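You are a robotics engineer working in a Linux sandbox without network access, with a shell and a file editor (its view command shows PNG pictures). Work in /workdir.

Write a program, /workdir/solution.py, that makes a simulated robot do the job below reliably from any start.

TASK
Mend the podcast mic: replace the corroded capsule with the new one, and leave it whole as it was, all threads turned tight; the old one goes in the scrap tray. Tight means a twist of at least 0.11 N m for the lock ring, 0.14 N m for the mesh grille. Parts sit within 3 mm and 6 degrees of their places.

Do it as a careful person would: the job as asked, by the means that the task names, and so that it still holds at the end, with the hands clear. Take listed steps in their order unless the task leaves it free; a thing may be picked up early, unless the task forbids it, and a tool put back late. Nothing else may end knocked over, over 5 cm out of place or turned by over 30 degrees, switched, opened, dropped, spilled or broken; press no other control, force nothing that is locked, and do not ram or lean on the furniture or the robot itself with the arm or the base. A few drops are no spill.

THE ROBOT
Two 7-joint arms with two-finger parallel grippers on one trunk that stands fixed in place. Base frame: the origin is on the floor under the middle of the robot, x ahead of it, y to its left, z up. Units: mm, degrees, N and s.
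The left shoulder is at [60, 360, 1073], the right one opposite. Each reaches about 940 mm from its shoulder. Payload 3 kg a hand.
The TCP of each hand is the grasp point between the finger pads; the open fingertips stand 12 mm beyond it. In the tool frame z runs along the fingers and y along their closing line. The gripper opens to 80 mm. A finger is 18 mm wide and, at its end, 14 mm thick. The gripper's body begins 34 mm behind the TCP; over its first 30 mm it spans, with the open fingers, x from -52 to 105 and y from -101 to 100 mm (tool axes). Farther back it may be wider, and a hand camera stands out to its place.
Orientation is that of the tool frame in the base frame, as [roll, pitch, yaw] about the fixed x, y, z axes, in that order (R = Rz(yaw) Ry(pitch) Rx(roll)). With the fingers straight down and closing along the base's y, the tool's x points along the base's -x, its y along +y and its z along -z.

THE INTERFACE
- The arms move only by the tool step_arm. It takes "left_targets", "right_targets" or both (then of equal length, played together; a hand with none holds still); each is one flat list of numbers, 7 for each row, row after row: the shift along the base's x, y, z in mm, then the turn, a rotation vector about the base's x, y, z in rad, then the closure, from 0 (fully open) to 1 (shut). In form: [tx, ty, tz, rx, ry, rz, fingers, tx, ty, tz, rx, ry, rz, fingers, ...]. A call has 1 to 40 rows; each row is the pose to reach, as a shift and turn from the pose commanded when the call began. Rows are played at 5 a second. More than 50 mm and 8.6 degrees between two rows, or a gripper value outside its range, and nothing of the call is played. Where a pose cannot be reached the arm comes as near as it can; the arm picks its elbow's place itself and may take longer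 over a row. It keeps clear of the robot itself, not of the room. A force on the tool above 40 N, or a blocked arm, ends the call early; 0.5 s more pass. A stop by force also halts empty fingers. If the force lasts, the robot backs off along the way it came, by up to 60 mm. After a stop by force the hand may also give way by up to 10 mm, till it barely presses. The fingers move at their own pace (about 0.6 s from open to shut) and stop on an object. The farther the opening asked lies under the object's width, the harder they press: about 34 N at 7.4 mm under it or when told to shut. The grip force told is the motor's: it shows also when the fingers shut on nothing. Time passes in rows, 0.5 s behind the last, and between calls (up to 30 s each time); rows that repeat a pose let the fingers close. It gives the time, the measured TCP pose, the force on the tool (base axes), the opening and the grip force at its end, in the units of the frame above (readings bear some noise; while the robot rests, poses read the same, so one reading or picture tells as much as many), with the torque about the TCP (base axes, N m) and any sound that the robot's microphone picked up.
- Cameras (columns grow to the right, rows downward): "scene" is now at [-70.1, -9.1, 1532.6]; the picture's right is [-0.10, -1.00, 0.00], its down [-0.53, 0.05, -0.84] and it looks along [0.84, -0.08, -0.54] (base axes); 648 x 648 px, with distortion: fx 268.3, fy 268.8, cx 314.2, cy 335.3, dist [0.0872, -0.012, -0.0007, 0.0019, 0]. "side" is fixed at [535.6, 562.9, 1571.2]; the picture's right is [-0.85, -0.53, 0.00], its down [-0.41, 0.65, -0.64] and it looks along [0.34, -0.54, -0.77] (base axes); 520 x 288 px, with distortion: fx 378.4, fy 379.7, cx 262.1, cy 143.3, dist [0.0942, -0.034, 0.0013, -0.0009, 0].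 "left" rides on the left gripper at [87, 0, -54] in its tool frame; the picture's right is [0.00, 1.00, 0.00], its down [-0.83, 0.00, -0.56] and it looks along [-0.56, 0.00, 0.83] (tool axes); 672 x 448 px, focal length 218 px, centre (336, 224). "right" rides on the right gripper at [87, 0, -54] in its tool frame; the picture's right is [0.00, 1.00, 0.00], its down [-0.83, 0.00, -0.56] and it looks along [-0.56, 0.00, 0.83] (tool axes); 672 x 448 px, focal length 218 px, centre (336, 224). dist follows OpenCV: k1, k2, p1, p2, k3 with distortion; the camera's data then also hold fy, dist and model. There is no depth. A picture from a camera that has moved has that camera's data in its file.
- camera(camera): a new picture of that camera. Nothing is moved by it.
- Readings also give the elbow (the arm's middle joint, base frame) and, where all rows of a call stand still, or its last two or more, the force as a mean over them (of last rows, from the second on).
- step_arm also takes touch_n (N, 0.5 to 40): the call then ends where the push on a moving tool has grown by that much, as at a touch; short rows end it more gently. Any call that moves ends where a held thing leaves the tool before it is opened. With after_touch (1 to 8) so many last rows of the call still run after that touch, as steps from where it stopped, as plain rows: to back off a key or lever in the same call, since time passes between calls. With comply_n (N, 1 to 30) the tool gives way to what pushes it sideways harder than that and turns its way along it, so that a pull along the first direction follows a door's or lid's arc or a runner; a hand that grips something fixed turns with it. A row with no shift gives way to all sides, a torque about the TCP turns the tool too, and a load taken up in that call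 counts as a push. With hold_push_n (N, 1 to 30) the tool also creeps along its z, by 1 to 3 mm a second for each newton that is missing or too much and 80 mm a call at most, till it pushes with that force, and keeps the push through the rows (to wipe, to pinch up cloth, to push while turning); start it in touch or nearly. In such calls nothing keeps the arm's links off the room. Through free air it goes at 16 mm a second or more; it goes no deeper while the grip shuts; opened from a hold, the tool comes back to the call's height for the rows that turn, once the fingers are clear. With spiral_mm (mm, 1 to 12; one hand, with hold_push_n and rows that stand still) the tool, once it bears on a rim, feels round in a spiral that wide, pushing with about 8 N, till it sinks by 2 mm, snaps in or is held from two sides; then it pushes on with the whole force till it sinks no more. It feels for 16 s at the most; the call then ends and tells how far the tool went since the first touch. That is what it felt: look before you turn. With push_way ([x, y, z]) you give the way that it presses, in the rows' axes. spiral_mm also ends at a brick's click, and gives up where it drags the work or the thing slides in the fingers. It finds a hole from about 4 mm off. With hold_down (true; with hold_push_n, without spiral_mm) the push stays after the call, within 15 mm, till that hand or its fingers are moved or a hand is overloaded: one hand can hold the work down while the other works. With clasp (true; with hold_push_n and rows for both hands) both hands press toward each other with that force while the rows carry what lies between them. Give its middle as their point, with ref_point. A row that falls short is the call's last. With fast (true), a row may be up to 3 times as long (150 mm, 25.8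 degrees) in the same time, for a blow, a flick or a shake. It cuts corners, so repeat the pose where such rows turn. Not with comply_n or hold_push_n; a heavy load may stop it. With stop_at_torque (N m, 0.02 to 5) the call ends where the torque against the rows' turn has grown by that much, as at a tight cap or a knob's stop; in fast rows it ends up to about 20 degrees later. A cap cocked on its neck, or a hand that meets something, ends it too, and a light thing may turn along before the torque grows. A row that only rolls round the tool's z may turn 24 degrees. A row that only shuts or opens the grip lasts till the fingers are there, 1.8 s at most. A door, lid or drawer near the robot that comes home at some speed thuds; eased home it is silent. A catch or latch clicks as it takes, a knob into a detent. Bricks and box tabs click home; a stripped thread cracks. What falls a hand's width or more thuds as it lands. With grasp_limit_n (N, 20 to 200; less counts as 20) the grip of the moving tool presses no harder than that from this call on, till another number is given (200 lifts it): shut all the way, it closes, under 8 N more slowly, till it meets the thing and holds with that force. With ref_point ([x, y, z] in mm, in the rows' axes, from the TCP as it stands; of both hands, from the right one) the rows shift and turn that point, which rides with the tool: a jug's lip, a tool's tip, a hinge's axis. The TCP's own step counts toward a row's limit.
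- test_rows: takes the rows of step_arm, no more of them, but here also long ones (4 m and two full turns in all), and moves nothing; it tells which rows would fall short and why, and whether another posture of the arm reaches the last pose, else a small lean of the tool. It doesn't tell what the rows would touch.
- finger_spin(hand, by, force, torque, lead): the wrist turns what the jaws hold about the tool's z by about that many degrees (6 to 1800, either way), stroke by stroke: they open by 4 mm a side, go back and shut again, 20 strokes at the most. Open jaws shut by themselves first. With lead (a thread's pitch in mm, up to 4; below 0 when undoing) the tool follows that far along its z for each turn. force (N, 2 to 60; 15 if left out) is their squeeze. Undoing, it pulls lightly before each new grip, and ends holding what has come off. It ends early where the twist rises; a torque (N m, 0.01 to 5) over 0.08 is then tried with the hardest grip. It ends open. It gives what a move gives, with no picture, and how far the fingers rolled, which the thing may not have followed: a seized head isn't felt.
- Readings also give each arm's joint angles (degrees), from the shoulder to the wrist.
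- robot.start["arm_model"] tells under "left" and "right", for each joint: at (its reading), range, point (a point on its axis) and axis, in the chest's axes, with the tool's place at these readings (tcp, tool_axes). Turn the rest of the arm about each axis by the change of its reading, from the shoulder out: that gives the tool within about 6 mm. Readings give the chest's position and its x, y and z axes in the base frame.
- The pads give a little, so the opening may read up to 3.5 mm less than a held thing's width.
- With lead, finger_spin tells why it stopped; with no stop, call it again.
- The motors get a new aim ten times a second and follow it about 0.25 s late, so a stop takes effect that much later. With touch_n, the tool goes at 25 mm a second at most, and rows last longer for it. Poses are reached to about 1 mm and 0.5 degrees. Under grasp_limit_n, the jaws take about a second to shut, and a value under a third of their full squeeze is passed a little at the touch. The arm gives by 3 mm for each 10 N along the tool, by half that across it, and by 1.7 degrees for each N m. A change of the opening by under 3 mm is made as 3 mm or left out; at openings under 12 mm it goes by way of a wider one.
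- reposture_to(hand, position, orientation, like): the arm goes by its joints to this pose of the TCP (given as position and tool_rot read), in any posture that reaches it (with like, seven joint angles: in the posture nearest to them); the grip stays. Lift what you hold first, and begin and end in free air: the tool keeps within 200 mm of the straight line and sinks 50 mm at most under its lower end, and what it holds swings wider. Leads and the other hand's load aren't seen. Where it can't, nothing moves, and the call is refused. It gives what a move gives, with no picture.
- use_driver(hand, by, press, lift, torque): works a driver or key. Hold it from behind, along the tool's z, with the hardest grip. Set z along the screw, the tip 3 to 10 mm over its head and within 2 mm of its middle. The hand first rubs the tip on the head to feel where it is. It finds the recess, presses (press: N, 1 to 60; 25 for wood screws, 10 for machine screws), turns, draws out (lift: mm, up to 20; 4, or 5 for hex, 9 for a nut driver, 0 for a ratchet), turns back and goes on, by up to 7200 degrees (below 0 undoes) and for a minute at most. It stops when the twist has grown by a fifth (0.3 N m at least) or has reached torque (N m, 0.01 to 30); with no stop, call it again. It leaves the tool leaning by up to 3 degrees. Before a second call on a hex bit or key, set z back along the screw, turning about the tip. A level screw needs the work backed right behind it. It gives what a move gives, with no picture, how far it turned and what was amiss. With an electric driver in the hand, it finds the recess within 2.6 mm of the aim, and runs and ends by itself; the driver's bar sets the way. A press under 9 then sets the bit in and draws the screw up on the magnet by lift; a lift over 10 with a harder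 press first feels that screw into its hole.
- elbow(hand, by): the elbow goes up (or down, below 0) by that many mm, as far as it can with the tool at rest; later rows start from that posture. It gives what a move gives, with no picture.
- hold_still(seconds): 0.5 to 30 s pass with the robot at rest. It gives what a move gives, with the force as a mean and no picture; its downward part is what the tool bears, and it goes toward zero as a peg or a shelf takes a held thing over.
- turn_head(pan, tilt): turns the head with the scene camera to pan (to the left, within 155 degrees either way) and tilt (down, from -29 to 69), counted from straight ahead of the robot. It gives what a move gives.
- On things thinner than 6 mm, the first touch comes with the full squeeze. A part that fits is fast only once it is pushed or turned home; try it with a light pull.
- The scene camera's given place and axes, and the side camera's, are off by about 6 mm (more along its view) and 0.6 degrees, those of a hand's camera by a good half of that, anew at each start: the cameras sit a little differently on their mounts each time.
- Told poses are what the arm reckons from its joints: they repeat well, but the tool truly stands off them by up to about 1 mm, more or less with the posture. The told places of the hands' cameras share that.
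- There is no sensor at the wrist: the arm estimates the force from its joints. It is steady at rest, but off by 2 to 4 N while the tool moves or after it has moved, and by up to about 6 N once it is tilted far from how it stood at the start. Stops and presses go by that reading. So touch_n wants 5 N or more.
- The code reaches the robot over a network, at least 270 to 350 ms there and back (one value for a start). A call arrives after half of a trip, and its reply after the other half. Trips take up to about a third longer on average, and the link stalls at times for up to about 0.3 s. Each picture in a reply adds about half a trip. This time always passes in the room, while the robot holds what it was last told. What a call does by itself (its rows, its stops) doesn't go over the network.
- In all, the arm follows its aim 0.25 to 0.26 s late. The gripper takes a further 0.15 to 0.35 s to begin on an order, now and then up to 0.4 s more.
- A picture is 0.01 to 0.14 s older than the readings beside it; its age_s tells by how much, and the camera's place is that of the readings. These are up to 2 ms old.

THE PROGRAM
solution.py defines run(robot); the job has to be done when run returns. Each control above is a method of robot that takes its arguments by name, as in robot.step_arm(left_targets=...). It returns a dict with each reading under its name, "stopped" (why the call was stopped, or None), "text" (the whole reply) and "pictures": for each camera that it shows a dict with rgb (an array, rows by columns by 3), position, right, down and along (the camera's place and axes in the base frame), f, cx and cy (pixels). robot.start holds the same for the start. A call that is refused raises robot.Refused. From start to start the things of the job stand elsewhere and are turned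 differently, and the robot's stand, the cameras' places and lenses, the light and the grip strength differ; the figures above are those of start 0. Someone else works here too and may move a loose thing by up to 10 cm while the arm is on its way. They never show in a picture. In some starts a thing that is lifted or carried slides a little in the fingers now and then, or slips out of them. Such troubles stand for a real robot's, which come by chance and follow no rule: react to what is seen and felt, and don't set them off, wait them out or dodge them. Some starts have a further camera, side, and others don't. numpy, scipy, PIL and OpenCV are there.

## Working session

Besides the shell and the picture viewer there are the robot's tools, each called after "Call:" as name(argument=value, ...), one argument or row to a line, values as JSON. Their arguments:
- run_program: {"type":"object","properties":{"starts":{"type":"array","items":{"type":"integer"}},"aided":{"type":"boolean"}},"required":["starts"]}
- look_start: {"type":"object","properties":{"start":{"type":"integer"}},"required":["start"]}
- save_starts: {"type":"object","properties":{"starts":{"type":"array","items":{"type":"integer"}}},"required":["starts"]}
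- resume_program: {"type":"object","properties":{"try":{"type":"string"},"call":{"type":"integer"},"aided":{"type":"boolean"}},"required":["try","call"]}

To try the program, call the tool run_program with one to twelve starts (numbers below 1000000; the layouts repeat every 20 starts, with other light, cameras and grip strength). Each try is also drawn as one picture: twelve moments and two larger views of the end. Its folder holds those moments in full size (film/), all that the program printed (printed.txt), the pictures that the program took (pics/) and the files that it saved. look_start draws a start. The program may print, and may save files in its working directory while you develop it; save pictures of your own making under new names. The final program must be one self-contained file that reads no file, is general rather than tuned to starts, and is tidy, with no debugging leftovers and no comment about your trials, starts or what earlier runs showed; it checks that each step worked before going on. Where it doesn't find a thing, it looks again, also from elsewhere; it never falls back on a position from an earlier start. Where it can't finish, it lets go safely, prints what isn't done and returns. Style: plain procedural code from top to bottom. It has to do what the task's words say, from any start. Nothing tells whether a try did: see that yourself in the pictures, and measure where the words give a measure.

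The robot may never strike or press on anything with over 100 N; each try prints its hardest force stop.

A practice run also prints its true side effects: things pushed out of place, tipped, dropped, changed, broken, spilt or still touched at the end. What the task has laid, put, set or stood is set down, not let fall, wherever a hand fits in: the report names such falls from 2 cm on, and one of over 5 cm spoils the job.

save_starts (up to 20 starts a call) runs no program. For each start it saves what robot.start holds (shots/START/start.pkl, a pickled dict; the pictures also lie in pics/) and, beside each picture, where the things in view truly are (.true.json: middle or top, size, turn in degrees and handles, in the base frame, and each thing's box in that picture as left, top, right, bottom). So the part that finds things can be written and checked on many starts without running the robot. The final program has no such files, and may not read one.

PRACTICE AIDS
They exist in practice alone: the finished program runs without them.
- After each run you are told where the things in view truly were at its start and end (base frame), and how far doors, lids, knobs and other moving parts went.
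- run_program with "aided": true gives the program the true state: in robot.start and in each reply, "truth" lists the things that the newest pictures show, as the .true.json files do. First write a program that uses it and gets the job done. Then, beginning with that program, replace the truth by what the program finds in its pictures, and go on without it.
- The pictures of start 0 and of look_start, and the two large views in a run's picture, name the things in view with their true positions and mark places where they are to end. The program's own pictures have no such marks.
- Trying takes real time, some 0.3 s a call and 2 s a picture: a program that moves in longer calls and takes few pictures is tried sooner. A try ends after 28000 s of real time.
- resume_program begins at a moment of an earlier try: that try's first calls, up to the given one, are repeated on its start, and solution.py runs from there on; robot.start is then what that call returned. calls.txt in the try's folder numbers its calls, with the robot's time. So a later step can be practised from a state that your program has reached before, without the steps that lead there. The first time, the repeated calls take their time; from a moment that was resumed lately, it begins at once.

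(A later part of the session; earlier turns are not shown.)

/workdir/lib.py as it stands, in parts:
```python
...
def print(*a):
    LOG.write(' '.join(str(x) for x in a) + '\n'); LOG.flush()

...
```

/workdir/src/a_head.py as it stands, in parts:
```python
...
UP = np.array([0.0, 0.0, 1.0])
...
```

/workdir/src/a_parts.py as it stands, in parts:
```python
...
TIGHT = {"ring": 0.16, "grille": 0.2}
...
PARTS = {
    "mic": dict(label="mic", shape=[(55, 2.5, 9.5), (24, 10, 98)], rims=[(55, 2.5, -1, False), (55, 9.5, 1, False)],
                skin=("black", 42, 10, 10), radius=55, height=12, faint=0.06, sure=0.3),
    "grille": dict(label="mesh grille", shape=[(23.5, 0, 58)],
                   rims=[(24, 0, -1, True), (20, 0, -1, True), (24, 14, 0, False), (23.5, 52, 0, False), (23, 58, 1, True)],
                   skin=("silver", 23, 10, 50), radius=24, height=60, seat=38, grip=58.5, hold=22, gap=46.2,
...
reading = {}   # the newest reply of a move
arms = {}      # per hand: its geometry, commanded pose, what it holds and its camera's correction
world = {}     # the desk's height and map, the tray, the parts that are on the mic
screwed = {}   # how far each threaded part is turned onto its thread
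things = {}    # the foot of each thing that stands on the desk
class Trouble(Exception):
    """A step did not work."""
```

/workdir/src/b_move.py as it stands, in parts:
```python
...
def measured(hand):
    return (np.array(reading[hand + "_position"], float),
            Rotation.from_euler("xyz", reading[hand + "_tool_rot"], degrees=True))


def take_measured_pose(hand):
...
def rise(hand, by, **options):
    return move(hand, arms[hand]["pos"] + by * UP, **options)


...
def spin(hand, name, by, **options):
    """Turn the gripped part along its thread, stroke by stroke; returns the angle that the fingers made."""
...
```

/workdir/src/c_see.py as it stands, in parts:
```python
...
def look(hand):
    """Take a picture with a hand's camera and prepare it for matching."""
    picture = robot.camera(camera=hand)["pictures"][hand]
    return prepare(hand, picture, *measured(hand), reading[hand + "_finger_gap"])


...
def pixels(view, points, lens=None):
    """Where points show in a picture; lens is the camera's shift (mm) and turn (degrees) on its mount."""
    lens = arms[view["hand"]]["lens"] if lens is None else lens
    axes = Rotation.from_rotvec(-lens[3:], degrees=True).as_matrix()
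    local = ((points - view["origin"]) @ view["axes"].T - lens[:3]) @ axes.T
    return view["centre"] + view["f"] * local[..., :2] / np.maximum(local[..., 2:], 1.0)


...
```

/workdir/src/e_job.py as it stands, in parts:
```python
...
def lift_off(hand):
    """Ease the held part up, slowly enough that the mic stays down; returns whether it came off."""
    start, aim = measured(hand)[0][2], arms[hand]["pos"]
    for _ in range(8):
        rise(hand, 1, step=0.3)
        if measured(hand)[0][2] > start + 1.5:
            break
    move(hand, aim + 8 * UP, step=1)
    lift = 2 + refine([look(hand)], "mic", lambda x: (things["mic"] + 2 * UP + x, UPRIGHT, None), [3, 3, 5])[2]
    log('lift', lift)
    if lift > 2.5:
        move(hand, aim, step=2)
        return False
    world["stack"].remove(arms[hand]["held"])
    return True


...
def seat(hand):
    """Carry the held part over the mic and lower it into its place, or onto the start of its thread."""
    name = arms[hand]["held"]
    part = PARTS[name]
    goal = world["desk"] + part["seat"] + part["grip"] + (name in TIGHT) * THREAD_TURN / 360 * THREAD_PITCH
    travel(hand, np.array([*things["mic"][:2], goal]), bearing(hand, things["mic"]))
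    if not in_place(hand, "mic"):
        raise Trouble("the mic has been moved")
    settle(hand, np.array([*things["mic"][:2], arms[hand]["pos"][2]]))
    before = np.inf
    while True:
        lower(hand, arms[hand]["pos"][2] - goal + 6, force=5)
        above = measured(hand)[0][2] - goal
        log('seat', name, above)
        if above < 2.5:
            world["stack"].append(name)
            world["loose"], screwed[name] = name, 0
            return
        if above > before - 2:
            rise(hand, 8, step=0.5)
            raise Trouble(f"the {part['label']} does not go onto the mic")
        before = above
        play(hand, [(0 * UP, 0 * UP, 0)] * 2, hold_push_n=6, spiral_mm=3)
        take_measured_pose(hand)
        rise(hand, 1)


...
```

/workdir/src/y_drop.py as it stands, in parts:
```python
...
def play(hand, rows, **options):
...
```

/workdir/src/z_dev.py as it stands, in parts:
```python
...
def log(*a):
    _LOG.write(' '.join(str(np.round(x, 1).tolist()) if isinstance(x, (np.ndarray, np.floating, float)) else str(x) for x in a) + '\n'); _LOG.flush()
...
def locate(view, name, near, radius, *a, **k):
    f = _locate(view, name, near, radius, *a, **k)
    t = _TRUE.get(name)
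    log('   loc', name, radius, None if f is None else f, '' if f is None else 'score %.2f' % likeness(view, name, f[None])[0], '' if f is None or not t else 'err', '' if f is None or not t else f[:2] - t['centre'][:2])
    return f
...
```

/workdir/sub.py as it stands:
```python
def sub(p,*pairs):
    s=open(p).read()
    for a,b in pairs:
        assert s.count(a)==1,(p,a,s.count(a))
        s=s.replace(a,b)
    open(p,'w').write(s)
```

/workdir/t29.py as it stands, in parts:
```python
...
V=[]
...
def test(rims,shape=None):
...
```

```bash
cd /workdir && cat src/c_see.py
```

```text
# ---------------------------------------------------------------- seeing

def look(hand):
    """Take a picture with a hand's camera and prepare it for matching."""
    picture = robot.camera(camera=hand)["pictures"][hand]
    return prepare(hand, picture, *measured(hand), reading[hand + "_finger_gap"])


def prepare(hand, picture, pos, rot, gap):
    view = dict(hand=hand, origin=np.array(picture["position"], float), f=picture["f"],
                axes=np.array([picture[k] for k in ("right", "down", "along")], float),
                centre=np.array([picture["cx"], picture["cy"]]) - 0.5)
    rgb = cv2.GaussianBlur(picture["rgb"].astype(np.float32), (0, 0), 0.7)
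    clear = np.ones(rgb.shape[:2], np.uint8)
    clear[:2] = clear[:, :2] = clear[:, -2:] = 0
    body = pixels(view, pos + rot.apply([30.0, 0.0, -34.0]))
    clear[int(body[1]):] = 0
    for side in (-1, 1):
        corners = [(x, side * (gap / 2 + y), z) for x in (-12, 12)
                   for y, z in ((-1, 13), (16, 13), (-1, -10), (10, -34), (42, -34))]
        finger = pixels(view, pos + rot.apply(corners))
        cv2.fillConvexPoly(clear, cv2.convexHull(finger.astype(np.int32)), 0)
    view["clear"] = clear > 0
    plain = rgb[view["clear"] & (np.ptp(rgb, axis=2) < 0.3 * rgb.max(axis=2))]
    white = np.median(plain[plain[:, 1] >= np.percentile(plain[:, 1], 40)], axis=0)
    view["rgb"] = rgb = rgb / white
    view["slope"] = np.stack([cv2.Sobel(rgb, -1, 1, 0), cv2.Sobel(rgb, -1, 0, 1)], axis=2) / 8
    light = rgb.mean(axis=2)
    red, _, blue = np.moveaxis(np.log((rgb + 0.05) / (rgb[..., 1:2] + 0.05)), 2, 0)
    tint = np.hypot(red, blue)
    view["is"] = dict(black=(light < 0.55) & (tint < 0.45),
                      silver=(light > 0.3) & (tint < 0.35),
                      blue=(blue > 0.3) & (red < -0.3),
                      gold=(blue < -0.4) & (red > 0.05) & (red < 0.45),
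                      brown=(red > 0.25) & (blue < -0.05) & (light < 0.6),
                      red=(red > 0.75) & (blue > -0.15),
                      desk=(light > 0.4) & (tint < 0.25))
    return view


def pixels(view, points, lens=None):
    """Where points show in a picture; lens is the camera's shift (mm) and turn (degrees) on its mount."""
    lens = arms[view["hand"]]["lens"] if lens is None else lens
    axes = Rotation.from_rotvec(-lens[3:], degrees=True).as_matrix()
    local = ((points - view["origin"]) @ view["axes"].T - lens[:3]) @ axes.T
    return view["centre"] + view["f"] * local[..., :2] / np.maximum(local[..., 2:], 1.0)


def sample(image, at):
    """The nearest pixels; what lies outside reads as the border."""
    return image[np.clip(np.rint(at[..., 1]), 0, image.shape[0] - 1).astype(int),
                 np.clip(np.rint(at[..., 0]), 0, image.shape[1] - 1).astype(int)]


def hidden(points, eye, shape):
    """Which points have one of the shape's cylinders between them and the eye."""
    ray = eye - points
    rise = np.where(np.abs(ray[..., 2]) < 1e-6, 1e-6, ray[..., 2])
    nearest = -np.sum(points[..., :2] * ray[..., :2], axis=-1) / (np.sum(ray[..., :2] ** 2, axis=-1) + 1e-9)
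    blocked = np.zeros(points.shape[:-1], bool)
    for radius, low, high in shape:
        ends = np.array([low + 0.2 - points[..., 2], high - 0.2 - points[..., 2]]) / rise
        enter, leave = np.maximum(ends.min(axis=0), 0), np.minimum(ends.max(axis=0), 1)
        spot = points[..., :2] + np.clip(nearest, enter, leave)[..., None] * ray[..., :2]
        blocked |= (enter < leave) & (np.sum(spot ** 2, axis=-1) < (radius - 0.1) ** 2)
    return blocked


def outline(name, eye, spacing):
    """The edges of a thing as seen from each eye, in its own axes: points, tangents, which show."""
    part = PARTS[name]
    facing = np.arctan2(eye[:, 1:2], eye[:, :1])
    points, tangents, shown = [], [], []

    def graze(radius):
        """How far round from its near side a cylinder's wall shows."""
        return np.arccos(radius / np.maximum(np.hypot(eye[:, :1], eye[:, 1:2]), radius))

    def add(radius, angle, height, shows, upright=False):
        angle, height, shows = np.broadcast_arrays(angle, height, shows)
        cos, sin = np.cos(angle), np.sin(angle)
        points.append(np.stack([radius * cos, radius * sin, height], axis=-1))
        tangents.append(0 * points[-1] + UP if upright else np.stack([-sin, cos, 0 * cos], axis=-1))
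        shown.append(shows)

    for radius, height, face, whole in part["rims"]:
        count = int(2 * np.pi * radius / spacing)
        angle = (np.arange(count) + 0.5) * 2 * np.pi / count - np.pi
        face_shows = (eye[:, 2:] - height) * face > 0
        far = abs(angle) > np.minimum(2 * graze(radius), 1.4)
        add(radius, facing + angle, height, np.where(face_shows, whole | far, abs(angle) < 1.2))
    radius, low, high = part["shape"][0]
    for side in (-1, 1):
        add(radius, facing + side * graze(radius), np.arange(low + 3, high - 2.9, spacing), graze(radius) > 0, True)
    points, tangents, shown = (np.concatenate(a, axis=1) for a in (points, tangents, shown))
    return points, tangents, shown & ~hidden(points, eye[:, None], part["shape"])


def projected(view, name, feet, rot, spacing):
    """The outline of a thing at each of the feet: own points, pixels, edge normals, which show, which are in view."""
    points, tangents, shown = outline(name, (view["origin"] - feet) @ rot, spacing)
    placed = feet[:, None] + points @ rot.T
    at = pixels(view, placed)
    way = pixels(view, placed + 0.5 * tangents @ rot.T) - at
    normal = way[..., ::-1] * [1, -1] / (np.linalg.norm(way, axis=-1, keepdims=True) + 1e-9)
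    return points, at, normal, shown, shown & sample(view["clear"], at)


def coloured(view, name, feet, rot):
    """The share of a thing's near side that has its colour, at each of the feet."""
    colour, radius, low, high = PARTS[name]["skin"]
    eye = (view["origin"] - feet) @ rot
    angle = np.arctan2(eye[:, 1:2], eye[:, :1]) + np.tile([-0.8, -0.3, 0.3, 0.8], 3)
    height = np.repeat(np.linspace(low, high, 3), 4) + 0 * angle
    points = np.stack([radius * np.cos(angle), radius * np.sin(angle), height], axis=-1)
    return sample(view["is"][colour], pixels(view, feet[:, None] + points @ rot.T)).mean(axis=1)


def edginess(view, name, feet, rot):
    """For each point of the outline at each of the feet, how clear an edge shows there; which show and are in view."""
    _, at, normal, shown, usable = projected(view, name, feet, rot, PARTS[name]["shape"][0][0] / 5 + 1)
    slope = sample(view["slope"], at)
    across = np.linalg.norm(np.einsum("nmd,nmdc->nmc", normal, slope), axis=-1)
    along = np.sqrt(np.maximum(np.sum(slope ** 2, axis=(-1, -2)) - across ** 2, 0))
    return usable * np.maximum(across - 1.5 * along, 0) / (across + PARTS[name]["faint"]), shown, usable


def likeness(view, name, feet, rot=UPRIGHT):
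    """How well a picture shows the thing at each of the feet, from 0 to 1."""
    if len(feet) > 3000:
        return np.concatenate([likeness(view, name, feet[i:i + 3000], rot) for i in range(0, len(feet), 3000)])
    colour = coloured(view, name, feet, rot)
    score, chosen = np.zeros(len(feet)), colour >= 0.4
    if chosen.any():
        edge, shown, usable = edginess(view, name, feet[chosen], rot)
        count = np.maximum(usable.sum(axis=1), 0.75 * shown.sum(axis=1)) + 1
        score[chosen] = np.sqrt(colour[chosen]) * edge.sum(axis=1) / count
    return score


def edges(view, name, foot, rot, span):
    """The picture's edges beside the expected outline: own points, edge pixels, normals, weights."""
    points, at, normal, _, usable = (a[0] for a in projected(view, name, foot[None], rot, 2.0))
    points, at, normal = points[usable], at[usable], normal[usable]
    steps = np.arange(-span, span + 0.01, 0.25)
    line = (at[:, None] + steps[:, None] * normal[:, None]).astype(np.float32)
    if not len(line):
        return points, at, normal, np.zeros(0)
    across, down = (cv2.remap(np.ascontiguousarray(view["slope"][:, :, i]), line, None, cv2.INTER_CUBIC)
                    for i in (0, 1))
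    strength = np.linalg.norm(across * normal[:, :1, None] + down * normal[:, 1:, None], axis=-1)
    best = np.argmax(strength * (1 - 0.5 * (steps / span) ** 2), axis=1)
    around = np.clip(best[:, None] + np.arange(-5, 6), 0, len(steps) - 1)
    peak = np.take_along_axis(strength, around, axis=1)
    share = np.maximum(peak - 0.7 * peak.max(axis=1, keepdims=True), 1e-9)
    offset = (share * steps[around]).sum(axis=1) / share.sum(axis=1)
    weight = peak.max(axis=1) / (peak.max(axis=1) + 2 * PARTS[name]["faint"])
    return points, at + offset[:, None] * normal, normal, weight


def solve(sightings, pose, leeway):
    """Fit (view, edges) pairs. pose(x) gives the thing's foot, its axes and the lens; x may stray by about leeway."""
    leeway = np.array(leeway, float)

    def misses(x):
        foot, rot, lens = pose(x)
        return np.concatenate([0.3 * x / leeway] + [
            weight * np.sum((pixels(view, foot + points @ rot.T, lens) - at) * normal, axis=1)
            for view, (points, at, normal, weight) in sightings])

    return least_squares(misses, 0 * leeway, loss="soft_l1", f_scale=0.4, x_scale=leeway).x


def refine(views, name, pose, leeway):
    x = np.zeros(len(leeway))
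    for span in (4, 2.5, 2):
        x = solve([(view, edges(view, name, *pose(x)[:2], span)) for view in views], pose, leeway)
    return x


def grid(centre, radius, spacing):
    steps = np.arange(-int(radius / spacing), int(radius / spacing) + 1) * spacing
    shifts = np.stack(np.meshgrid(steps, steps, 0.0), axis=-1).reshape(-1, 3)
    return centre + shifts[np.linalg.norm(shifts, axis=1) <= radius]


def locate(view, name, near, radius):
    """Where a thing stands upright within a radius of a place, or None."""
    feet = grid(near, radius, np.linalg.norm(near - view["origin"]) / 130)
    score = likeness(view, name, feet)
    foot = feet[np.argmax(score)]
    if score.max() > 0.5 * PARTS[name]["sure"]:
        foot = foot + [*refine([view], name, lambda x: (foot + [*x, 0], UPRIGHT, None), [3, 3]), 0]
        if likeness(view, name, foot[None])[0] > PARTS[name]["sure"]:
            return foot
    return None


def seek(view, name, radius):
    """Where a thing that may have been moved stands now, or None. What shows beyond the desk's top doesn't count."""
    foot = locate(view, name, things[name], radius)
    return foot if foot is not None and sample(world["top"], cell_of(foot)) else None


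def locate_whole_mic(views, near):
    """Where every view shows the mic's base with the grille over it, at any height near this one, or None."""
    seat = PARTS["grille"]["seat"] * UP
    feet = np.concatenate([grid(near + up * UP, 450, 4) for up in range(-72, 73, 12)])
    score = sum(likeness(view, "mic", feet) for view in views)
    feet, score = feet[score > 0.3], score[score > 0.3]
    score *= sum(likeness(view, "grille", feet + seat) for view in views)
    while score.max(initial=0) > 0.2:
        foot = feet[np.argmax(score)]
        fits = [(view, locate(view, "mic", foot, 8)) for view in views]
        if all(at is not None and likeness(view, "grille", at[None] + seat)[0] > PARTS["grille"]["sure"] for view, at in fits):
            return foot
        score[np.linalg.norm(feet - foot, axis=1) < 10] = 0
    return None


def covered(view):
    """The pixels that show a known thing other than the mic's flat base."""
    mask = np.zeros(view["clear"].shape, np.uint8)
    for name, foot in things.items():
        for radius, *ends in mic_shape()[1:] if name == "mic" else PARTS[name]["shape"]:
            rims = [foot + (radius + 2) * heading(angle) + end * UP for end in ends for angle in range(0, 360, 20)]
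            cv2.fillConvexPoly(mask, cv2.convexHull(pixels(view, np.array(rims)).astype(np.int32)), 1)
    return cv2.dilate(mask, np.ones((3, 3))) > 0


def suspects(views, name, near):
    """Where on the desk, the mic's base or the tray a part may have come to rest: its middles, best first."""
    part = PARTS[name]
    ground = grid(near, 350, 2.5)
    ground = ground[sample(ndimage.binary_dilation(world["top"], iterations=6), cell_of(ground))]
    ground[:, 2] += TRAY_FLOOR * sample(tray_cells(), cell_of(ground))
    ground[np.linalg.norm(ground - things["mic"], axis=1) < PARTS["mic"]["radius"], 2] += PARTS["mic"]["height"]
    unknown = [~view["bare"] & ~covered(view) for view in views]
    middles, scores = [], []
    for axes in RESTING:
        places = ground + (part["height"] / 2 if abs(axes[2, 2]) > 0.5 else part["shape"][0][0]) * UP
        seen = [sample(mask, pixels(view, places)) for view, mask in zip(views, unknown)]
        bare = [sample(view["bare"], pixels(view, places)) for view in views]
        places = places[(np.sum(seen, axis=0) >= 2) & (np.sum(bare, axis=0) == 0)]
        middles.append(places)
        scores.append(sum(likeness(view, name, places - part["height"] / 2 * axes[:, 2], axes) for view in views))
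    middles, scores = np.concatenate(middles), np.concatenate(scores)
    while scores.max(initial=0) > 0.4:
        best = middles[np.argmax(scores)]
        yield best
        scores[np.linalg.norm(middles - best, axis=1) < 20] = 0


def foot_at(name, middle, axes):
    return middle - PARTS[name]["height"] / 2 * axes[:, 2]


def polish(views, name, middle, axes):
    """Fit a part's place and attitude to the views; returns its middle and its axes."""

    def pose(x):
        turned = axes @ Rotation.from_rotvec([*x[3:], 0], degrees=True).as_matrix()
        return foot_at(name, middle + x[:3], turned), turned, None

    x = refine(views, name, pose, [3, 3, 3, 8, 8])
    return middle + x[:3], pose(x)[1]


def rate(views, name, middle, axes):
    return np.array([likeness(view, name, foot_at(name, middle, axes)[None], axes)[0] for view in views])


def evidence(views, name, middle, axes):
    """How much of the pictures' edges a pose explains."""
    seen = [edginess(view, name, foot_at(name, middle, axes)[None], axes) for view in views]
    return sum(edge.sum() - 0.2 * usable.sum() for edge, _, usable in seen)


def rim_points(name, axes):
    """Points on the rims of a part, from its foot."""
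    return np.array([radius * heading(angle) + end * UP for radius, *ends in PARTS[name]["shape"] for end in ends
                     for angle in range(0, 360, 30)]) @ axes.T


def possible(name, middles, axes):
    """At which of the middles a part would be neither in the desk nor in the mic's body."""
    points = foot_at(name, middles, axes)[..., None, :] + rim_points(name, axes) - things["mic"]
    radius, _, top = MIC_BODY[1]
    in_body = (np.linalg.norm(points[..., :2], axis=-1) < radius - 5) & (points[..., 2] < top - 6)
    return ~np.any(in_body | (points[..., 2] < -6), axis=-1)


def locate_anyhow(views, name, near):
    """The best fit of a part in any attitude with its middle close to a place: score, middle, axes."""
    places = np.concatenate([grid(near + up * UP, 9, 3.0) for up in range(-9, 10, 3)])
    tries = []
    for axes in ATTITUDES:
        middles = places[possible(name, places, axes)]
        if len(middles):
            score = sum(likeness(view, name, foot_at(name, middles, axes), axes) for view in views)
            tries.append((score.max(), middles[np.argmax(score)], axes))
    tries.sort(key=lambda fit: -fit[0])
    fits = [fit for fit in (polish(views, name, *start[1:]) for start in tries[:6]) if possible(name, *fit)]
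    if not fits:
        return 0.0, near, UPRIGHT
    middle, axes = max(fits, key=lambda fit: rate(views, name, *fit).sum())
    fit = max((middle, axes), polish(views, name, middle, axes @ FLIP),
              key=lambda fit: (possible(name, *fit), evidence(views, name, *fit)))
    return rate(views, name, *fit).mean(), *fit


def on_plane(view, at, height):
    """Where the rays of pixels meet a level plane."""
    lens = arms[view["hand"]]["lens"]
    rays = np.c_[(at - view["centre"]) / view["f"], np.ones(len(at))]
    rays = Rotation.from_rotvec(lens[3:], degrees=True).apply(rays) @ view["axes"]
    origin = view["origin"] + lens[:3] @ view["axes"]
    return (origin + rays * (height - origin[2]) / np.minimum(rays[:, 2:], -0.05))[:, :2]


def locate_tray(view):
    """The corners of the red tray's footprint, or None unless all of it shows."""
    red = (view["is"]["red"] & view["clear"]).astype(np.uint8)
    red = cv2.morphologyEx(red, cv2.MORPH_OPEN, np.ones((2, 2)), anchor=(0, 0))
    count, labels, stats, _ = cv2.connectedComponentsWithStats(cv2.dilate(red, np.ones((5, 5))))
    for label in 1 + np.argsort(-stats[1:, cv2.CC_STAT_AREA])[:4]:
        hull = cv2.convexHull(np.argwhere((labels == label) & (red > 0))[:, ::-1].astype(np.float32))[:, 0]
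        if len(hull) < 4:
            continue
        low, high = (on_plane(view, hull, world["desk"] + z).astype(np.float32) for z in (4, TRAY_HEIGHT))
        area, shared = cv2.intersectConvexConvex(low, high)
        if area > 0.8 * np.prod(TRAY_SIZE):
            box = cv2.minAreaRect(shared)
            if np.abs(np.sort(box[1]) - TRAY_SIZE).max() < 14:
                return cv2.boxPoints(box).astype(float)
    return None


def note_tray(views):
    """Take the tray's place from the view that shows it best; returns whether any shows it."""
    trays = [tray for tray in map(locate_tray, views) if tray is not None]
    if trays:
        world["tray"] = max(trays, key=lambda tray: cv2.contourArea(tray.astype(np.float32)))
    return bool(trays)


def map_bare_desk(view):
    """Count the cells that this picture shows, and those it shows as plain desk joined to the desk round the mic."""
    rough = cv2.GaussianBlur(view["slope"].reshape(*view["clear"].shape, 6)[..., 1::3], (0, 0), 0.8)
    plain = view["clear"] & view["is"]["desk"] & (np.linalg.norm(rough, axis=2) < 0.014)
    labels, _ = ndimage.label(ndimage.binary_opening(plain, np.ones((5, 5))))
    at = pixels(view, np.dstack([CELLS, np.full(CELLS.shape[:2], world["desk"])]))
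    cells = sample(labels, at)
    round_mic = cells[(cells > 0) & (np.linalg.norm(CELLS - things["mic"][:2], axis=2) < 150)]
    desk = np.bincount(round_mic).argmax() if len(round_mic) else -1
    view["bare"] = labels == desk
    world["bare"] += cells == desk
    world["shown"] += sample(view["clear"] & ~covered(view), at)
```

```bash
cd /workdir && cat src/d_plan.py; cat t29.py; cat dev.sh final.sh
```

```text
# ---------------------------------------------------------------- planning

def cell_of(points):
    """Cell indices of places, in the order that sample takes."""
    return (np.asarray(points)[..., 1::-1] - CELLS[0, 0, ::-1]) / CELL


def cells_within(xy, radius):
    return np.linalg.norm(CELLS - xy[:2], axis=2) <= radius


def tray_cells():
    return cv2.fillConvexPoly(np.zeros(CELLS.shape[:2], np.uint8), np.rint(cell_of(world["tray"])).astype(np.int32), 1) > 0


def desk_top(bare):
    """The wide area round the mic that these cells enclose."""
    labels, _ = ndimage.label(ndimage.binary_opening(ndimage.binary_fill_holes(bare), np.ones((13, 13))))
    return labels == sample(labels, cell_of(things["mic"]))


def chart():
    """Work out the open desk and the height of the clutter from what has been seen bare."""
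    world["stood"] |= ndimage.binary_dilation(tray_cells(), iterations=4)
    for name, foot in things.items():
        world["stood"] |= cells_within(foot, PARTS[name]["radius"] + 20)
    # One picture can take grey furniture beside the desk for more desk, so its ends go by most pictures.
    width = desk_top(world["stood"] | (world["bare"] > world["shown"] / 2)).any(axis=0)
    bare = (world["stood"] | (world["bare"] > 0)) & width
    filled = ndimage.binary_fill_holes(bare)
    world["top"] = top = desk_top(bare)
    world["open"] = top & bare
    # Whatever hides the desk behind it, or stands beside it, may rise as steeply as a leaflet on a stand.
    row = np.arange(len(bare))[:, None]
    behind = (row - np.maximum.accumulate(np.where(filled, row, -1), axis=0)) * np.maximum.accumulate(top, axis=0)
    beside = ndimage.distance_transform_edt(~width) * (row > np.argmax(top.any(axis=1)))
    tall = np.where(behind + beside > 0, np.minimum(15 + 1.4 * CELL * (behind + beside), 280), 0)
    world["clutter"] = np.where(bare, 0, np.where(filled, 20, tall))


def mic_shape():
    """The cylinders of the mic with the parts that are on it now."""
    parts = [PARTS[name] for name in world["stack"]]
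    return MIC_BODY + [(part["radius"], part["seat"], part["seat"] + part["height"]) for part in parts]


def mic_height():
    return max(top for _, _, top in mic_shape())


def obstacles(*ignore, margin=2):
    """The height above which the hand is clear, for each cell, with a margin of so many cells."""
    heights = world["clutter"].copy()
    if "tray" not in ignore:
        heights[tray_cells()] = TRAY_HEIGHT
    for name, foot in things.items():
        shape = mic_shape() if name == "mic" else [(PARTS[name]["radius"], 0, PARTS[name]["height"])]
        for radius, _, top in shape[:int(name == "mic")] if name in ignore else shape:
            heights = np.maximum(heights, top * cells_within(foot, radius + 2))
    return world["desk"] + ndimage.maximum_filter(np.where(heights > 0, heights + 2.5 * margin, 0), 2 * margin + 1)


def finger_points(opening):
    """Points on the underside of the fingers, in tool axes."""
    return np.array([(x, side * (opening / 2 + y), z) for x in (-9, 9) for side in (-1, 1)
                     for y, z in ((0, 12), (14, 12), (22, -8), (36, -26))], float)


def hand_points(opening):
    """Points on the underside of the fingers, the gripper, its camera and the wrist, in tool axes."""
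    body = [(x, y, z) for y in range(-102, 103, 17) for x, z in ((22, -34), (0, -34), (-22, -34), (-52, -52))]
    camera = [(x, y, -42) for x in range(30, 106, 15) for y in (-14, 14)]
    wrist = [radius * heading(angle) + [0, y, z] for angle in range(0, 360, 15)
             for radius, y, z in ((50, 0, -105), (90, 0, -110), (60, -88, -190), (60, 88, -190))]
    return np.vstack([finger_points(opening), body, camera, wrist])


def load_points(name, foot, axes, pose):
    """Points on the rims of a part, in the axes of a tool that grips it at this pose."""
    return tool(*pose[3:]).inv().apply(foot + rim_points(name, axes) - pose[:3])


def hang(points, pitch):
    """How far points that ride with the tool reach below the TCP."""
    return -tool(0, pitch).apply(points)[:, 2].min()


def lowest(pose, heights, points):
    """The lowest height of the TCP at which points that ride with the tool are clear at this pose."""
    points = tool(*pose[3:]).apply(points)
    return np.max(sample(heights, cell_of(points + pose[:3])) - points[:, 2])


def grip_height(name, pitch):
    """The TCP's height on an upright part, such that tilted fingers reach no lower than straight ones."""
    return PARTS[name]["grip"] + hang(finger_points(0), pitch) - hang(finger_points(0), 0)


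def grip_opening(name):
    return min(PARTS[name]["gap"] + 26, 80)


def travel(hand, pos, yaw, pitch=0.0):
    """Go to a pose, or as near above it as is clear, keeping over everything on the way."""
    arm = arms[hand]
    heights, points = obstacles(), hand_points(reading[hand + "_finger_gap"])
    if arm["held"]:
        points = np.vstack([points, arm["load"]])
    else:
        # Someone may have moved the mic, and a lost part may stand anywhere, even on top of it.
        lost = max([PARTS[name]["height"] for name in world["lost"]], default=0)
        heights = np.maximum(heights, world["desk"] + mic_height() + lost * cells_within(things["mic"], 45))
    here, goal = pose_of(hand), np.array([*pos, yaw, pitch])
    way = goal - here
    path = np.linspace(here, goal, int(max(np.linalg.norm(way[:2]) / 15, np.hypot(*way[3:]) / 7.4)) + 2)
    clear = ndimage.maximum_filter1d([lowest(pose, heights, points) + CLEARANCE for pose in path], 5)
    # An empty hand goes up first and from there on only down. A load stays low for as long as it can.
    if arm["held"]:
        path[:-1, 2] = min(here[2], goal[2])
    height = np.maximum(path[:, 2], clear)
    path[:, 2] = np.minimum(np.maximum.accumulate(height[::-1])[::-1], np.maximum.accumulate(height) if arm["held"] else np.inf)
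    if path[0, 2] > here[2] + 1:
        move(hand, path[0, :3], step=6 if arm["held"] else 40)
    if not follow(hand, path[1:]):
        raise Trouble(f"the {hand} arm was stopped on its way")


def park(hand):
    """Get an arm out of the way."""
    arm = arms[hand]
    rest = arm["shoulder"] + [390, np.sign(arm["shoulder"][1]) * 80, -45]
    if np.linalg.norm(arm["pos"] - rest) > 10:
        travel(hand, np.maximum(arm["pos"], [0, -np.inf, world["desk"] + 160]), arm["yaw"], arm["pitch"])
        travel(hand, rest, 0.0)


def other(hand):
    return HANDS[1 - HANDS.index(hand)]


def reaches(hand, pose):
    low, high = arms[hand]["roll"]
    return low + 20 < pose[3] - bearing(hand, pose) < high - 20 and slack(hand, pose[:3], tool(*pose[3:])) > 12


def yaws_at(hand, pos, pitch):
    """The yaws that the arm reaches at a place, those with the wrist toward the shoulder first."""
    turns = sorted(range(-195, 196, 15), key=lambda turn: abs(abs(turn) - 180 * (pitch < 0)))
    return [yaw for yaw in bearing(hand, pos) + np.array(turns) if reaches(hand, np.array([*pos, yaw, pitch]))]


def yaw_for(hand, name, foot, pitch, *ignore, margins=(4, 2, 1, 0), avoid=()):
    """A yaw at which the hand reaches an upright part at this place and is clear of the rest, or None."""
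    pos, points = foot + grip_height(name, pitch) * UP, hand_points(grip_opening(name))
    yaws = [yaw for yaw in yaws_at(hand, pos, pitch) if all(abs(yaw - bad) > 25 for bad in avoid)]
    for margin in margins if yaws else ():
        heights = obstacles(name, *ignore, margin=margin)
        for yaw in yaws:
            if lowest(np.array([*pos, yaw, pitch]), heights, points) < pos[2]:
                return yaw
    return None


def best_grip(hand, name, *places):
    """The hand and the tilt for holding a part upright at all (foot, ignored thing) places, or None."""
    grips = sorted(product(HANDS, TILTS), key=lambda grip: abs(grip[1]) + 15 * (grip[0] != hand))
    for margin, (h, pitch) in product((2, 1, 0), grips):
        if all(yaw_for(h, name, foot, pitch, ignore, margins=[margin]) is not None for foot, ignore in places):
            return h, pitch
    return None


def spots(name, near):
    """Free places on the desk for a part, those that are roomy and close to near first."""
    room = ndimage.distance_transform_edt(world["open"] & ~tray_cells()) * CELL
    crowding = np.maximum(95 - room, 0)
    for neighbour, foot in things.items():
        if neighbour != name:
            apart = np.linalg.norm(CELLS - foot[:2], axis=2)
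            room = np.minimum(room, apart - PARTS[neighbour]["radius"] - 15)
            crowding += np.maximum((140 if {name, neighbour} & {"mic", "grille"} else 90) - apart, 0)
    cost = np.linalg.norm(CELLS - near[:2], axis=2) + 3 * crowding
    cost[room < PARTS[name]["radius"] + 28] = np.inf
    cost[::2] = cost[:, ::2] = np.inf
    for index in np.argsort(cost, axis=None)[:np.isfinite(cost).sum()]:
        yield np.array([*CELLS.reshape(-1, 2)[index], world["desk"]])


def free_spot(name, near, *grips):
    """The best free place where each (hand, pitch) can hold the part upright."""
    for foot in spots(name, near):
        if (all(slack(hand, foot, tool(bearing(hand, foot), abs(pitch))) > 25 for hand, pitch in grips)
                and all(yaw_for(hand, name, foot, pitch, margins=[2]) is not None for hand, pitch in grips)):
            return foot
    raise Trouble(f"there is no free place for the {PARTS[name]['label']}")


def azimuth(vector):
    return np.degrees(np.arctan2(vector[1], vector[0]))


def tilt_of(axis):
    return np.degrees(np.arccos(np.clip(axis[2], -1, 1)))


def fallen_grips(name, middle, axis):
    """Ways to grip a part that lies anyhow, across it or end to end: cost, hand, pose, width."""
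    part = PARTS[name]
    across = middle + part["hold"] * axis * (1 if tilt_of(axis) < 135 else -1)
    ways = [(turn, across, part["gap"]) for turn in range(-360, 361, 15 if abs(axis[2]) > 0.98 else 180)]
    if abs(axis[2]) < 0.3:
        ways += [(turn, middle + (part["radius"] - 6) * UP, part["height"]) for turn in range(-270, 271, 180)]
    for margin in (1, 0):
        heights = obstacles(margin=margin)
        for hand, (turn, pos, width), pitch in product(HANDS, ways, TILTS):
            pose = np.array([*pos, azimuth(axis) + turn, pitch])
            if reaches(hand, pose):
                pose[2] = max(pos[2], lowest(pose, heights, hand_points(width + 16)) + 1.5)
                if pose[2] - hang(finger_points(0), pitch) < pos[2] - 4:
                    cost = 30 * (1 - margin) + 20 * (not arms[hand]["calibrated"]) + pose[2] - pos[2]
                    yield cost + 0.1 * abs(pitch) - slack(hand, pose[:3], tool(*pose[3:])) / 100, hand, pose, width


def endings(axis, load, tilt):
    """Pitches of the hand at which a held part can be set down with about this tilt: cost, pitch."""
    for pitch in range(-60, 28, 3):
        miss = abs(tilt_of(tool(0, pitch).apply(axis)) - tilt)
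        if miss < 14:
            touch = max(hang(load, pitch), hang(finger_points(0), pitch))
            if touch < hang(load, pitch) + 8 and hang(hand_points(0), pitch) <= touch:
                yield miss + 0.1 * abs(pitch), pitch


def landings(hand, name, near, axis, load, pitch):
    """Poses at which to set a held part down. If it is to lie, each comes with the grip that will turn it on."""
    heights, points = obstacles(), hand_points(80)
    height = max(hang(load, pitch), hang(points, pitch)) + 1
    feet = list(islice(spots(name, within_reach(hand, near, DOWN, 120)), 0, 400, 3))
    for turn in arms[hand]["sense"] * np.array([-105, -90, 90, -120, 75, -75, -60, 60, -135, -30, 30, 0]):
        for foot in feet:
            outward = bearing(hand, foot)
            poses = [np.array([*foot + height * UP, outward + turn, pitch])]
            lies = tool(*poses[0][3:]).apply(axis)
            if abs(lies[2]) < 0.5:
                aside = (azimuth(-lies) - outward + 180) % 360 - 180
                if not -125 < aside * arms[hand]["sense"] < 35:
                    break
                poses.append(np.array([*foot + 20 * UP, outward + aside, max(TILTS)]))
            if all(reaches(hand, pose) and lowest(pose, heights, points) < pose[2] for pose in poses):
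                yield poses
                break


def plan_turn(name, middle, axes):
    """The move that gets a part nearest to upright: hand, pose and width of the grip, load, pose of the landing."""
    grips = [(cost, hand, pose, width, load_points(name, foot_at(name, middle, axes), axes, pose),
              tool(*pose[3:]).inv().apply(axes[:, 2])) for cost, hand, pose, width in fallen_grips(name, middle, axes[:, 2])]
    above = np.array([0, 0, 60, 0, 0])
    for tilt in (0, 90, 180):
        plans = [(cost + more, hand, pose, width, load, axis, pitch) for cost, hand, pose, width, load, axis in grips
                 for more, pitch in sorted(endings(axis, load, tilt))[:1]]
        tried = []
        for _, hand, pose, width, load, axis, pitch in sorted(plans, key=lambda plan: plan[0]):
            if len(tried) > 24 or tried.count((hand, pose[3])) > 1:
                continue
            tried.append((hand, pose[3]))
            park(other(hand))
            if playable(hand, [pose + above, pose]):
                for goal, *after in landings(hand, name, middle, axis, load, pitch):
                    if playable(hand, [pose + above, pose, goal + above, goal, *after]):
                        return hand, pose, width, load, goal
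    raise Trouble(f"the {PARTS[name]['label']} lies where it cannot be taken up")
from vt import *
D=[s for s in pickle.load(open('held.pkl','rb')) if s['held']=='new']
V=[]
for s in D:
    row=[]
    for b in s['before']:
        b['pic']['rgb']=cv2.imdecode(b['pic']['rgb'],1); row.append((mkview(b),b,-Rotation.from_euler('xyz',b['rot'],degrees=True).apply([1,0,0.])))
    V.append(row)
def test(rims,shape=None):
    PARTS['new']['rims']=rims
    if shape: PARTS['new']['shape']=shape
    E=[];Q=[]
    for row in V:
        e=[];q=[]
        for v,b,a in row:
            arms[b['hand']]['lens']=b['lens']; f=locate(v,'new',b['things']['new'],6)
            e.append(np.nan if f is None else (f[:2]-v['truth']['new']['centre'][:2])@a[:2]); q.append(0 if f is None else likeness(v,'new',f[None])[0])
        E.append(e);Q.append(q)
    print(rims,np.nanmean(E,0).round(2),np.nanstd(E,0).round(2),np.mean(Q,0).round(2),np.min(Q,0).round(2),flush=True)
base=PARTS['new']['rims']
ims=[]
for row in V[:2]:
    for v,b,a in row:
        arms[b['hand']]['lens']=b['lens']; f=locate(v,'new',b['things']['new'],6); ims.append(overlay(v,[('new',f,UPRIGHT)]))
sheet(ims,'pics/cap.png',3)
test(base)
for r in base: test([r])
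cd /workdir; ./mk.sh src/a_head.py src/a_parts.py src/b_move.py src/c_see.py src/d_plan.py src/e_job.py src/z_dev.py
#!/bin/bash
cd /workdir; cat src/a_head.py src/a_parts.py src/b_move.py src/c_see.py src/d_plan.py src/e_job.py | grep -vE '^\s*(for fit in fits: )?log\(' > solution.py; python3 -m py_compile solution.py
```

```bash
cd /workdir && cat > ed50.py <<'EOF'
from sub import sub
sub('src/e_job.py',
('''        log('seat', name, above)
        if above < 2.5:
            world["stack"].append(name)
            world["loose"], screwed[name] = name, 0
            return
        if above > before - 2:
            rise(hand, 8, step=0.5)
            raise Trouble(f"the {part['label']} does not go onto the mic")
        before = above
        play(hand, [(0 * UP, 0 * UP, 0)] * 2, hold_push_n=6, spiral_mm=3)
        take_measured_pose(hand)
        rise(hand, 1)
''','''        log('seat', name, above)
        if above < 2.5 or above > before - 2:
            break
        before = above
        play(hand, [(0 * UP, 0 * UP, 0)] * 2, hold_push_n=6, spiral_mm=3)
        take_measured_pose(hand)
        rise(hand, 1)
    world["stack"].append(name)
    world["loose"], screwed[name] = name, 0
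    # A part that stops too high but does not lift off again is in place, and has slid in the fingers.
    if above >= 2.5 and lift_off(hand):
        raise Trouble(f"the {part['label']} does not go onto the mic")
'''),
('''    start, aim = measured(hand)[0][2], arms[hand]["pos"]
    for _ in range(8):
''','''    start, aim = measured(hand)[0][2], arms[hand]["pos"]
    foot = locate(look(hand), "mic", things["mic"], 12)
    log('mic before lift', foot, things["mic"])
    if foot is not None:
        things["mic"] = foot
    for _ in range(8):
'''),
('''    for _ in range(8):
        # Pressed on the desk, the mic does not turn along.
        rise(hand, -6, step=2)
        last = spin(hand, name, 80, torque=TIGHT[name])
        if "torque asked" in str(reading["stopped"]) and last < 6:
            return
''','''    tight = False
    for _ in range(10):
        # Pressed on the desk, the mic does not turn along.
        rise(hand, -6, step=2)
        last = spin(hand, name, 15 if tight else 60, torque=TIGHT[name])
        tight = "torque asked" in str(reading["stopped"])
        if tight and last < 6:
            return
'''),
)
EOF
python3 ed50.py; cat chk.py; ./chk.py 049 | head -80; cat src/z_dev.py
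```

```text
#!/usr/bin/env python3
import pickle,glob,re,sys
for d in sorted(glob.glob(f'runs/{sys.argv[1]}_*')):
    S=pickle.load(open(d+'/shots.pkl','rb')); y=None; o=[]
    for s in S:
        for t in s['truth'] or []:
            if t['name']=='podcast mic':
                if y is not None and abs((t['yaw']-y+180)%360-180)>2: o.append('#%d %s/%d:%+d'%(s['call'],s['by'][1][:7],len(s['stack']),(t['yaw']-y+180)%360-180))
                y=t['yaw']
    L=open(d+'/log.txt').read().split('\n')
    sp=[re.search(r'rolled: (-?\d+)',l).group(1)+('T' if 'torque asked' in l else 't' if 'twist' in l else 'H' if 'still held' in l else '') for l in L if 'rolled' in l]
    heard=[l.split()[0]+':'+re.search(r"heard: ([^']*)",l).group(1) for l in L if 'heard' in l]
    seat=[l[5:].replace(' ',':') for l in L if l.startswith('seat ')]
    print(d[5:],' '.join(o),'|',' '.join(sp),'|',*heard,'|',*seat)
049_start35 #203 make_fa/2:-64 #262 make_fa/4:-7 | -720 -350H -720 -350H 1040 32T 80 2T 1040 32T 2T | | new:0.0 ring:0.1 liner:-0.1 grille:-0.3
049_start37 #67 lift_of/4:+3 #218 make_fa/2:-7 #277 make_fa/4:-5 | -720 -350H -720 -350H 1040 22T 2T 1040 22T 2T | | new:9.8 new:-0.2 ring:0.0 liner:0.6 grille:-0.5
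049_start38 #265 make_fa/2:-9 #317 in_plac/3:+10 | -720 -350 -720 -350H 1040 22T 2T 1040 2T | | new:9.8 new:-0.3 ring:2.6 ring:2.5 ring:0.1 liner:-0.2 grille:3.9 grille:4.1
049_start39 #67 lift_of/4:+4 #201 make_fa/2:-7 | -720 -350 -720 -350H 1040 22T 2T 1040 22T 2T | | new:10.0 new:0.1 ring:0.1 liner:0.1 grille:3.6 grille:0.3
049_start40  | -720 -350H -720 -350H 1040 22T 2T 1040 22T 1T | | new:9.2 new:-0.5 ring:0.2 liner:0.1 grille:0.2
049_start41 #199 make_fa/2:-6 | -720 -350 -720 -350H 1040 22T 2T 1040 22T 2T | | new:-0.3 ring:0.6 liner:0.2 grille:0.5
049_start42 #288 in_plac/4:-4 #301 make_fa/4:-3 | -720 -350H -720 -350H 1040 31T 2T 1040 31T 2T | | new:0.1 ring:4.4 ring:-0.2 liner:0.0 grille:0.3
049_start43 #266 make_fa/2:-8 | -720 -350H -720 -350H 1040 22T 2T | | new:9.6 new:-0.3 ring:3.9 ring:3.9 ring:0.4 liner:0.5
049_start44 #200 make_fa/2:-7 | -720 -350 -720 -350H 1040 22T 0T 1040 21T 1T | | new:10.0 new:0.0 ring:-0.2 liner:0.4 grille:0.4
049_start45 #221 make_fa/2:-10 #281 make_fa/4:-5 | -720 -350H -720 -350H 1040 32T 2T 1040 31T 1T | | new:10.2 new:-0.1 ring:0.3 liner:0.4 grille:-0.3
049_start46  | -720 -350H -720 -350H 1040 22T 2T 1040 22T 2T | | new:9.8 new:-0.2 ring:0.6 liner:0.8 grille:0.0
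049_start47 #255 make_fa/2:-7 #314 make_fa/4:-8 | -720 -350H -720 -350H 1010 30 32T 1T 1010 30 32T 2T | | new:6.8 new:-0.1 ring:0.4 liner:0.4 grille:0.2

# ---- development wrapper (not part of the final program)
import pickle as _pickle, json as _json
_LOG = open('log.txt', 'w')
_SHOTS = []
_KNOWN = ('time_s', 'left_', 'right_', 'chest', 'head', 'left joints', 'right joints', 'stops so')
def log(*a):
    _LOG.write(' '.join(str(np.round(x, 1).tolist()) if isinstance(x, (np.ndarray, np.floating, float)) else str(x) for x in a) + '\n'); _LOG.flush()
_SHORT = {'podcast mic': 'mic', 'new capsule': 'new', 'corroded capsule': 'old', 'pop liner': 'liner', 'lock ring': 'ring', 'mesh grille': 'grille', 'scrap tray': 'tray'}
class _Spy:
    def __init__(self, r):
        self._r = r; self.start = r.start; self.Refused = r.Refused; self.n = 0; self.seen = {}
    def __getattr__(self, name):
        def call(**kw):
            import inspect
            st = [f.function for f in inspect.stack(0)[1:10] if f.function not in ('play', 'run', '_run', 'follow', 'move', 'mend', 'advance', 'jaws', 'rise', '<module>', '_run_code', '_run_module_as_main','<genexpr>')]
            self.n += 1
            r = getattr(self._r, name)(**kw)
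            ch = {}
            for t in r.get('truth', []):
                if t['name'] in _SHORT:
                    v = [int(x) for x in t['centre']] + [int(t['yaw']), int(t['tilt'])]
                    if self.seen.get(t['name']) != v:
                        self.seen[t['name']] = v; ch[_SHORT[t['name']]] = v
            if name == 'test_rows':
                log('#%d' % self.n, 'test', r['text'][:110])
            elif name == 'camera':
                h = kw['camera']
                p = r['pictures'][h]
                _SHOTS.append(dict(call=self.n, hand=h, pic={k: (cv2.imencode('.png', v)[1] if k == 'rgb' else v) for k, v in p.items()}, truth=r.get('truth'), by=st,
                                   pos=reading.get(h + '_position'), rot=reading.get(h + '_tool_rot'), gap=reading.get(h + '_finger_gap')))
                _TRUE.update({_SHORT[t['name']]: t for t in r.get('truth', []) if t['name'] in _SHORT})
                _SHOTS[-1].update(lens=arms[h]['lens'].copy(), held=arms[h]['held'], desk=world.get('desk'), stack=list(world.get('stack', [])), things={k: v.copy() for k, v in things.items()}, lost=dict(world.get('lost', {})), tray=world.get('tray'), maps={k: world[k].astype(np.uint8) for k in ('bare', 'shown', 'stood')} if 'search' in st and 'bare' in world else None, yaw=arms[h]['yaw'], pitch=arms[h]['pitch'])
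                log('#%d' % self.n, 'cam%d' % (len(_SHOTS) - 1), h[0], '<'.join(st[1:3]), ch or '')
            else:
                h = kw.get('hand') or ('left' if 'left_targets' in kw else 'right')
                extra = [l.replace('stopped in row', 'STOP').replace('the commanded pose is now the measured one', 'M')[:120] for l in r['text'].split('\n') if not l.startswith(_KNOWN)]
                opt = {k: v for k, v in kw.items() if 'targets' not in k}
                j = r[h + '_joint angles']
                log('#%d' % self.n, r['time_s'], '<'.join(st[:3]), h[0], r[h + '_position'], r[h + '_tool_rot'], 'F', r[h + '_ft_force'], 'Mz', r[h + '_moment'][2], 'gap', r[h + '_finger_gap'], 'e%d' % r[h + '_elbow'][2], 'j', int(j[2]), int(j[3]), int(j[6]), opt or '', extra or '')
            return r
        return call
_TRUE = {}
_locate = locate
def locate(view, name, near, radius, *a, **k):
    f = _locate(view, name, near, radius, *a, **k)
    t = _TRUE.get(name)
    log('   loc', name, radius, None if f is None else f, '' if f is None else 'score %.2f' % likeness(view, name, f[None])[0], '' if f is None or not t else 'err', '' if f is None or not t else f[:2] - t['centre'][:2])
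    return f
_stand_down = stand_down
def stand_down(hand):
    if arms[hand]["pos"][0] > 520: look(hand)
    _stand_down(hand)
_run = run
def run(r):
    try:
        _run(_Spy(r))
    except Exception:
        import traceback; log('CRASH', traceback.format_exc()); raise
    finally:
        _pickle.dump(_SHOTS, open('shots.pkl', 'wb'))
        _pickle.dump((world, things, arms), open('state.pkl', 'wb'))
```

```bash
cd /workdir && cat > t30.py <<'EOF'
exec(open('t29.py').read().split("base=PARTS")[0])
for rims in ([(9,0,-1,False),(13.5,10,-1,False),(10.5,34,1,False)],
             [(13.5,10,-1,False),(10.5,34,1,False)],
             [(13,10.5,-1,False),(10.5,34,1,False)],
             [(12.7,11,-1,False),(10.5,34,1,False)],
             [(13.5,12,1,False),(10.5,34,1,False)],
             [(13.2,12,0,False),(10.5,34,1,False)],
             [(13.2,11.5,0,False),(11,34,1,False)],
             [(8.3,0,-1,False),(12.7,11,-1,False),(10.5,34,1,False)],
             ):
    test(rims)
EOF
python3 t30.py
```

```text
[(9, 0, -1, False), (13.5, 10, -1, False), (10.5, 34, 1, False)] [1.03 1.26 0.66] [0.87 0.84 0.96] [0.57 0.57 0.56] [0.51 0.52 0.48]
[(13.5, 10, -1, False), (10.5, 34, 1, False)] [0.73 0.95 0.75] [0.88 0.83 1.13] [0.59 0.59 0.54] [0.5  0.5  0.44]
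[(13, 10.5, -1, False), (10.5, 34, 1, False)] [ 0.04 -0.02  1.32] [1.02 1.04 1.33] [0.59 0.58 0.57] [0.39 0.37 0.41]
[(12.7, 11, -1, False), (10.5, 34, 1, False)] [ 0.04 -0.02  1.32] [1.02 1.04 1.33] [0.59 0.58 0.57] [0.39 0.37 0.41]
[(13.5, 12, 1, False), (10.5, 34, 1, False)] [0.09 0.09 1.52] [1.   0.91 1.27] [0.57 0.57 0.55] [0.35 0.39 0.44]
[(13.2, 12, 0, False), (10.5, 34, 1, False)] [0.25 0.27 0.68] [0.83 0.82 1.54] [0.59 0.59 0.53] [0.51 0.5  0.4 ]
[(13.2, 11.5, 0, False), (11, 34, 1, False)] [-0.67 -0.71  0.73] [1.09 1.03 1.26] [0.57 0.56 0.58] [0.33 0.33 0.49]
[(8.3, 0, -1, False), (12.7, 11, -1, False), (10.5, 34, 1, False)] [ 0.04 -0.02  1.32] [1.02 1.04 1.33] [0.59 0.58 0.57] [0.39 0.37 0.41]
```

```bash
cd /workdir && cat > t30.py <<'EOF'
exec(open('t29.py').read().split("base=PARTS")[0])
for R,lo,hi,pin in ((13.5,10,12,9),(13,10,12,9),(13,10.5,12,8.5),(12.7,10,12,8.5),(12.5,10,12,8),(13,11,13,8.5),(12.5,11,13,8),(12.7,10,12,8)):
    test([(pin,0,-1,False),(R,lo,-1,False),(10.5,34,1,False)],[(11,hi,34),(R,lo,hi),(pin,0,lo)])
ims=[]
for row in V[:6]:
    v,b,a=row[2]
    arms[b['hand']]['lens']=b['lens']
    c=pixels(v,np.array([*v['truth']['new']['centre'][:2],757.]))
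    im=b['pic']['rgb']; x,y=int(c[0]),int(c[1])
    ims.append(cv2.resize(im[max(y-50,0):y+50,x-50:x+50],(400,400),interpolation=cv2.INTER_CUBIC))
cv2.imwrite('pics/cap2.png',np.vstack([np.hstack(ims[:3]),np.hstack(ims[3:])])[...,::-1])
print(V[0][0][0]['truth']['new'])
EOF
python3 t30.py
```

```text
[(9, 0, -1, False), (13.5, 10, -1, False), (10.5, 34, 1, False)] [1.03 1.26 0.66] [0.87 0.84 0.96] [0.57 0.57 0.56] [0.51 0.52 0.48]
[(9, 0, -1, False), (13, 10, -1, False), (10.5, 34, 1, False)] [0.75 0.9  0.29] [0.84 0.83 0.95] [0.58 0.58 0.56] [0.51 0.5  0.46]
[(8.5, 0, -1, False), (13, 10.5, -1, False), (10.5, 34, 1, False)] [ 0.63  0.71 -0.08] [0.83 0.8  1.11] [0.59 0.59 0.55] [0.51 0.51 0.44]
[(8.5, 0, -1, False), (12.7, 10, -1, False), (10.5, 34, 1, False)] [0.56 0.65 0.02] [0.81 0.81 1.12] [0.58 0.58 0.54] [0.51 0.51 0.43]
[(8, 0, -1, False), (12.5, 10, -1, False), (10.5, 34, 1, False)] [ 0.42  0.5  -0.14] [0.83 0.81 1.49] [0.57 0.58 0.54] [0.49 0.52 0.42]
[(8.5, 0, -1, False), (13, 11, -1, False), (10.5, 34, 1, False)] [ 0.46  0.56 -0.  ] [0.83 0.81 1.5 ] [0.56 0.59 0.52] [0.48 0.51 0.4 ]
[(8, 0, -1, False), (12.5, 11, -1, False), (10.5, 34, 1, False)] [ 0.18  0.22 -0.25] [0.84 0.82 1.66] [0.56 0.56 0.5 ] [0.49 0.49 0.38]
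[(8, 0, -1, False), (12.7, 10, -1, False), (10.5, 34, 1, False)] [0.5  0.59 0.14] [0.85 0.82 1.59] [0.58 0.58 0.54] [0.51 0.51 0.42]
{'name': 'new capsule', 'centre': [694.0, 365.0, 757.0], 'size': [27.0, 27.0, 34.0], 'yaw': 46.0, 'tilt': 0, 'foot_top_z': [740.0, 774.0]}
```

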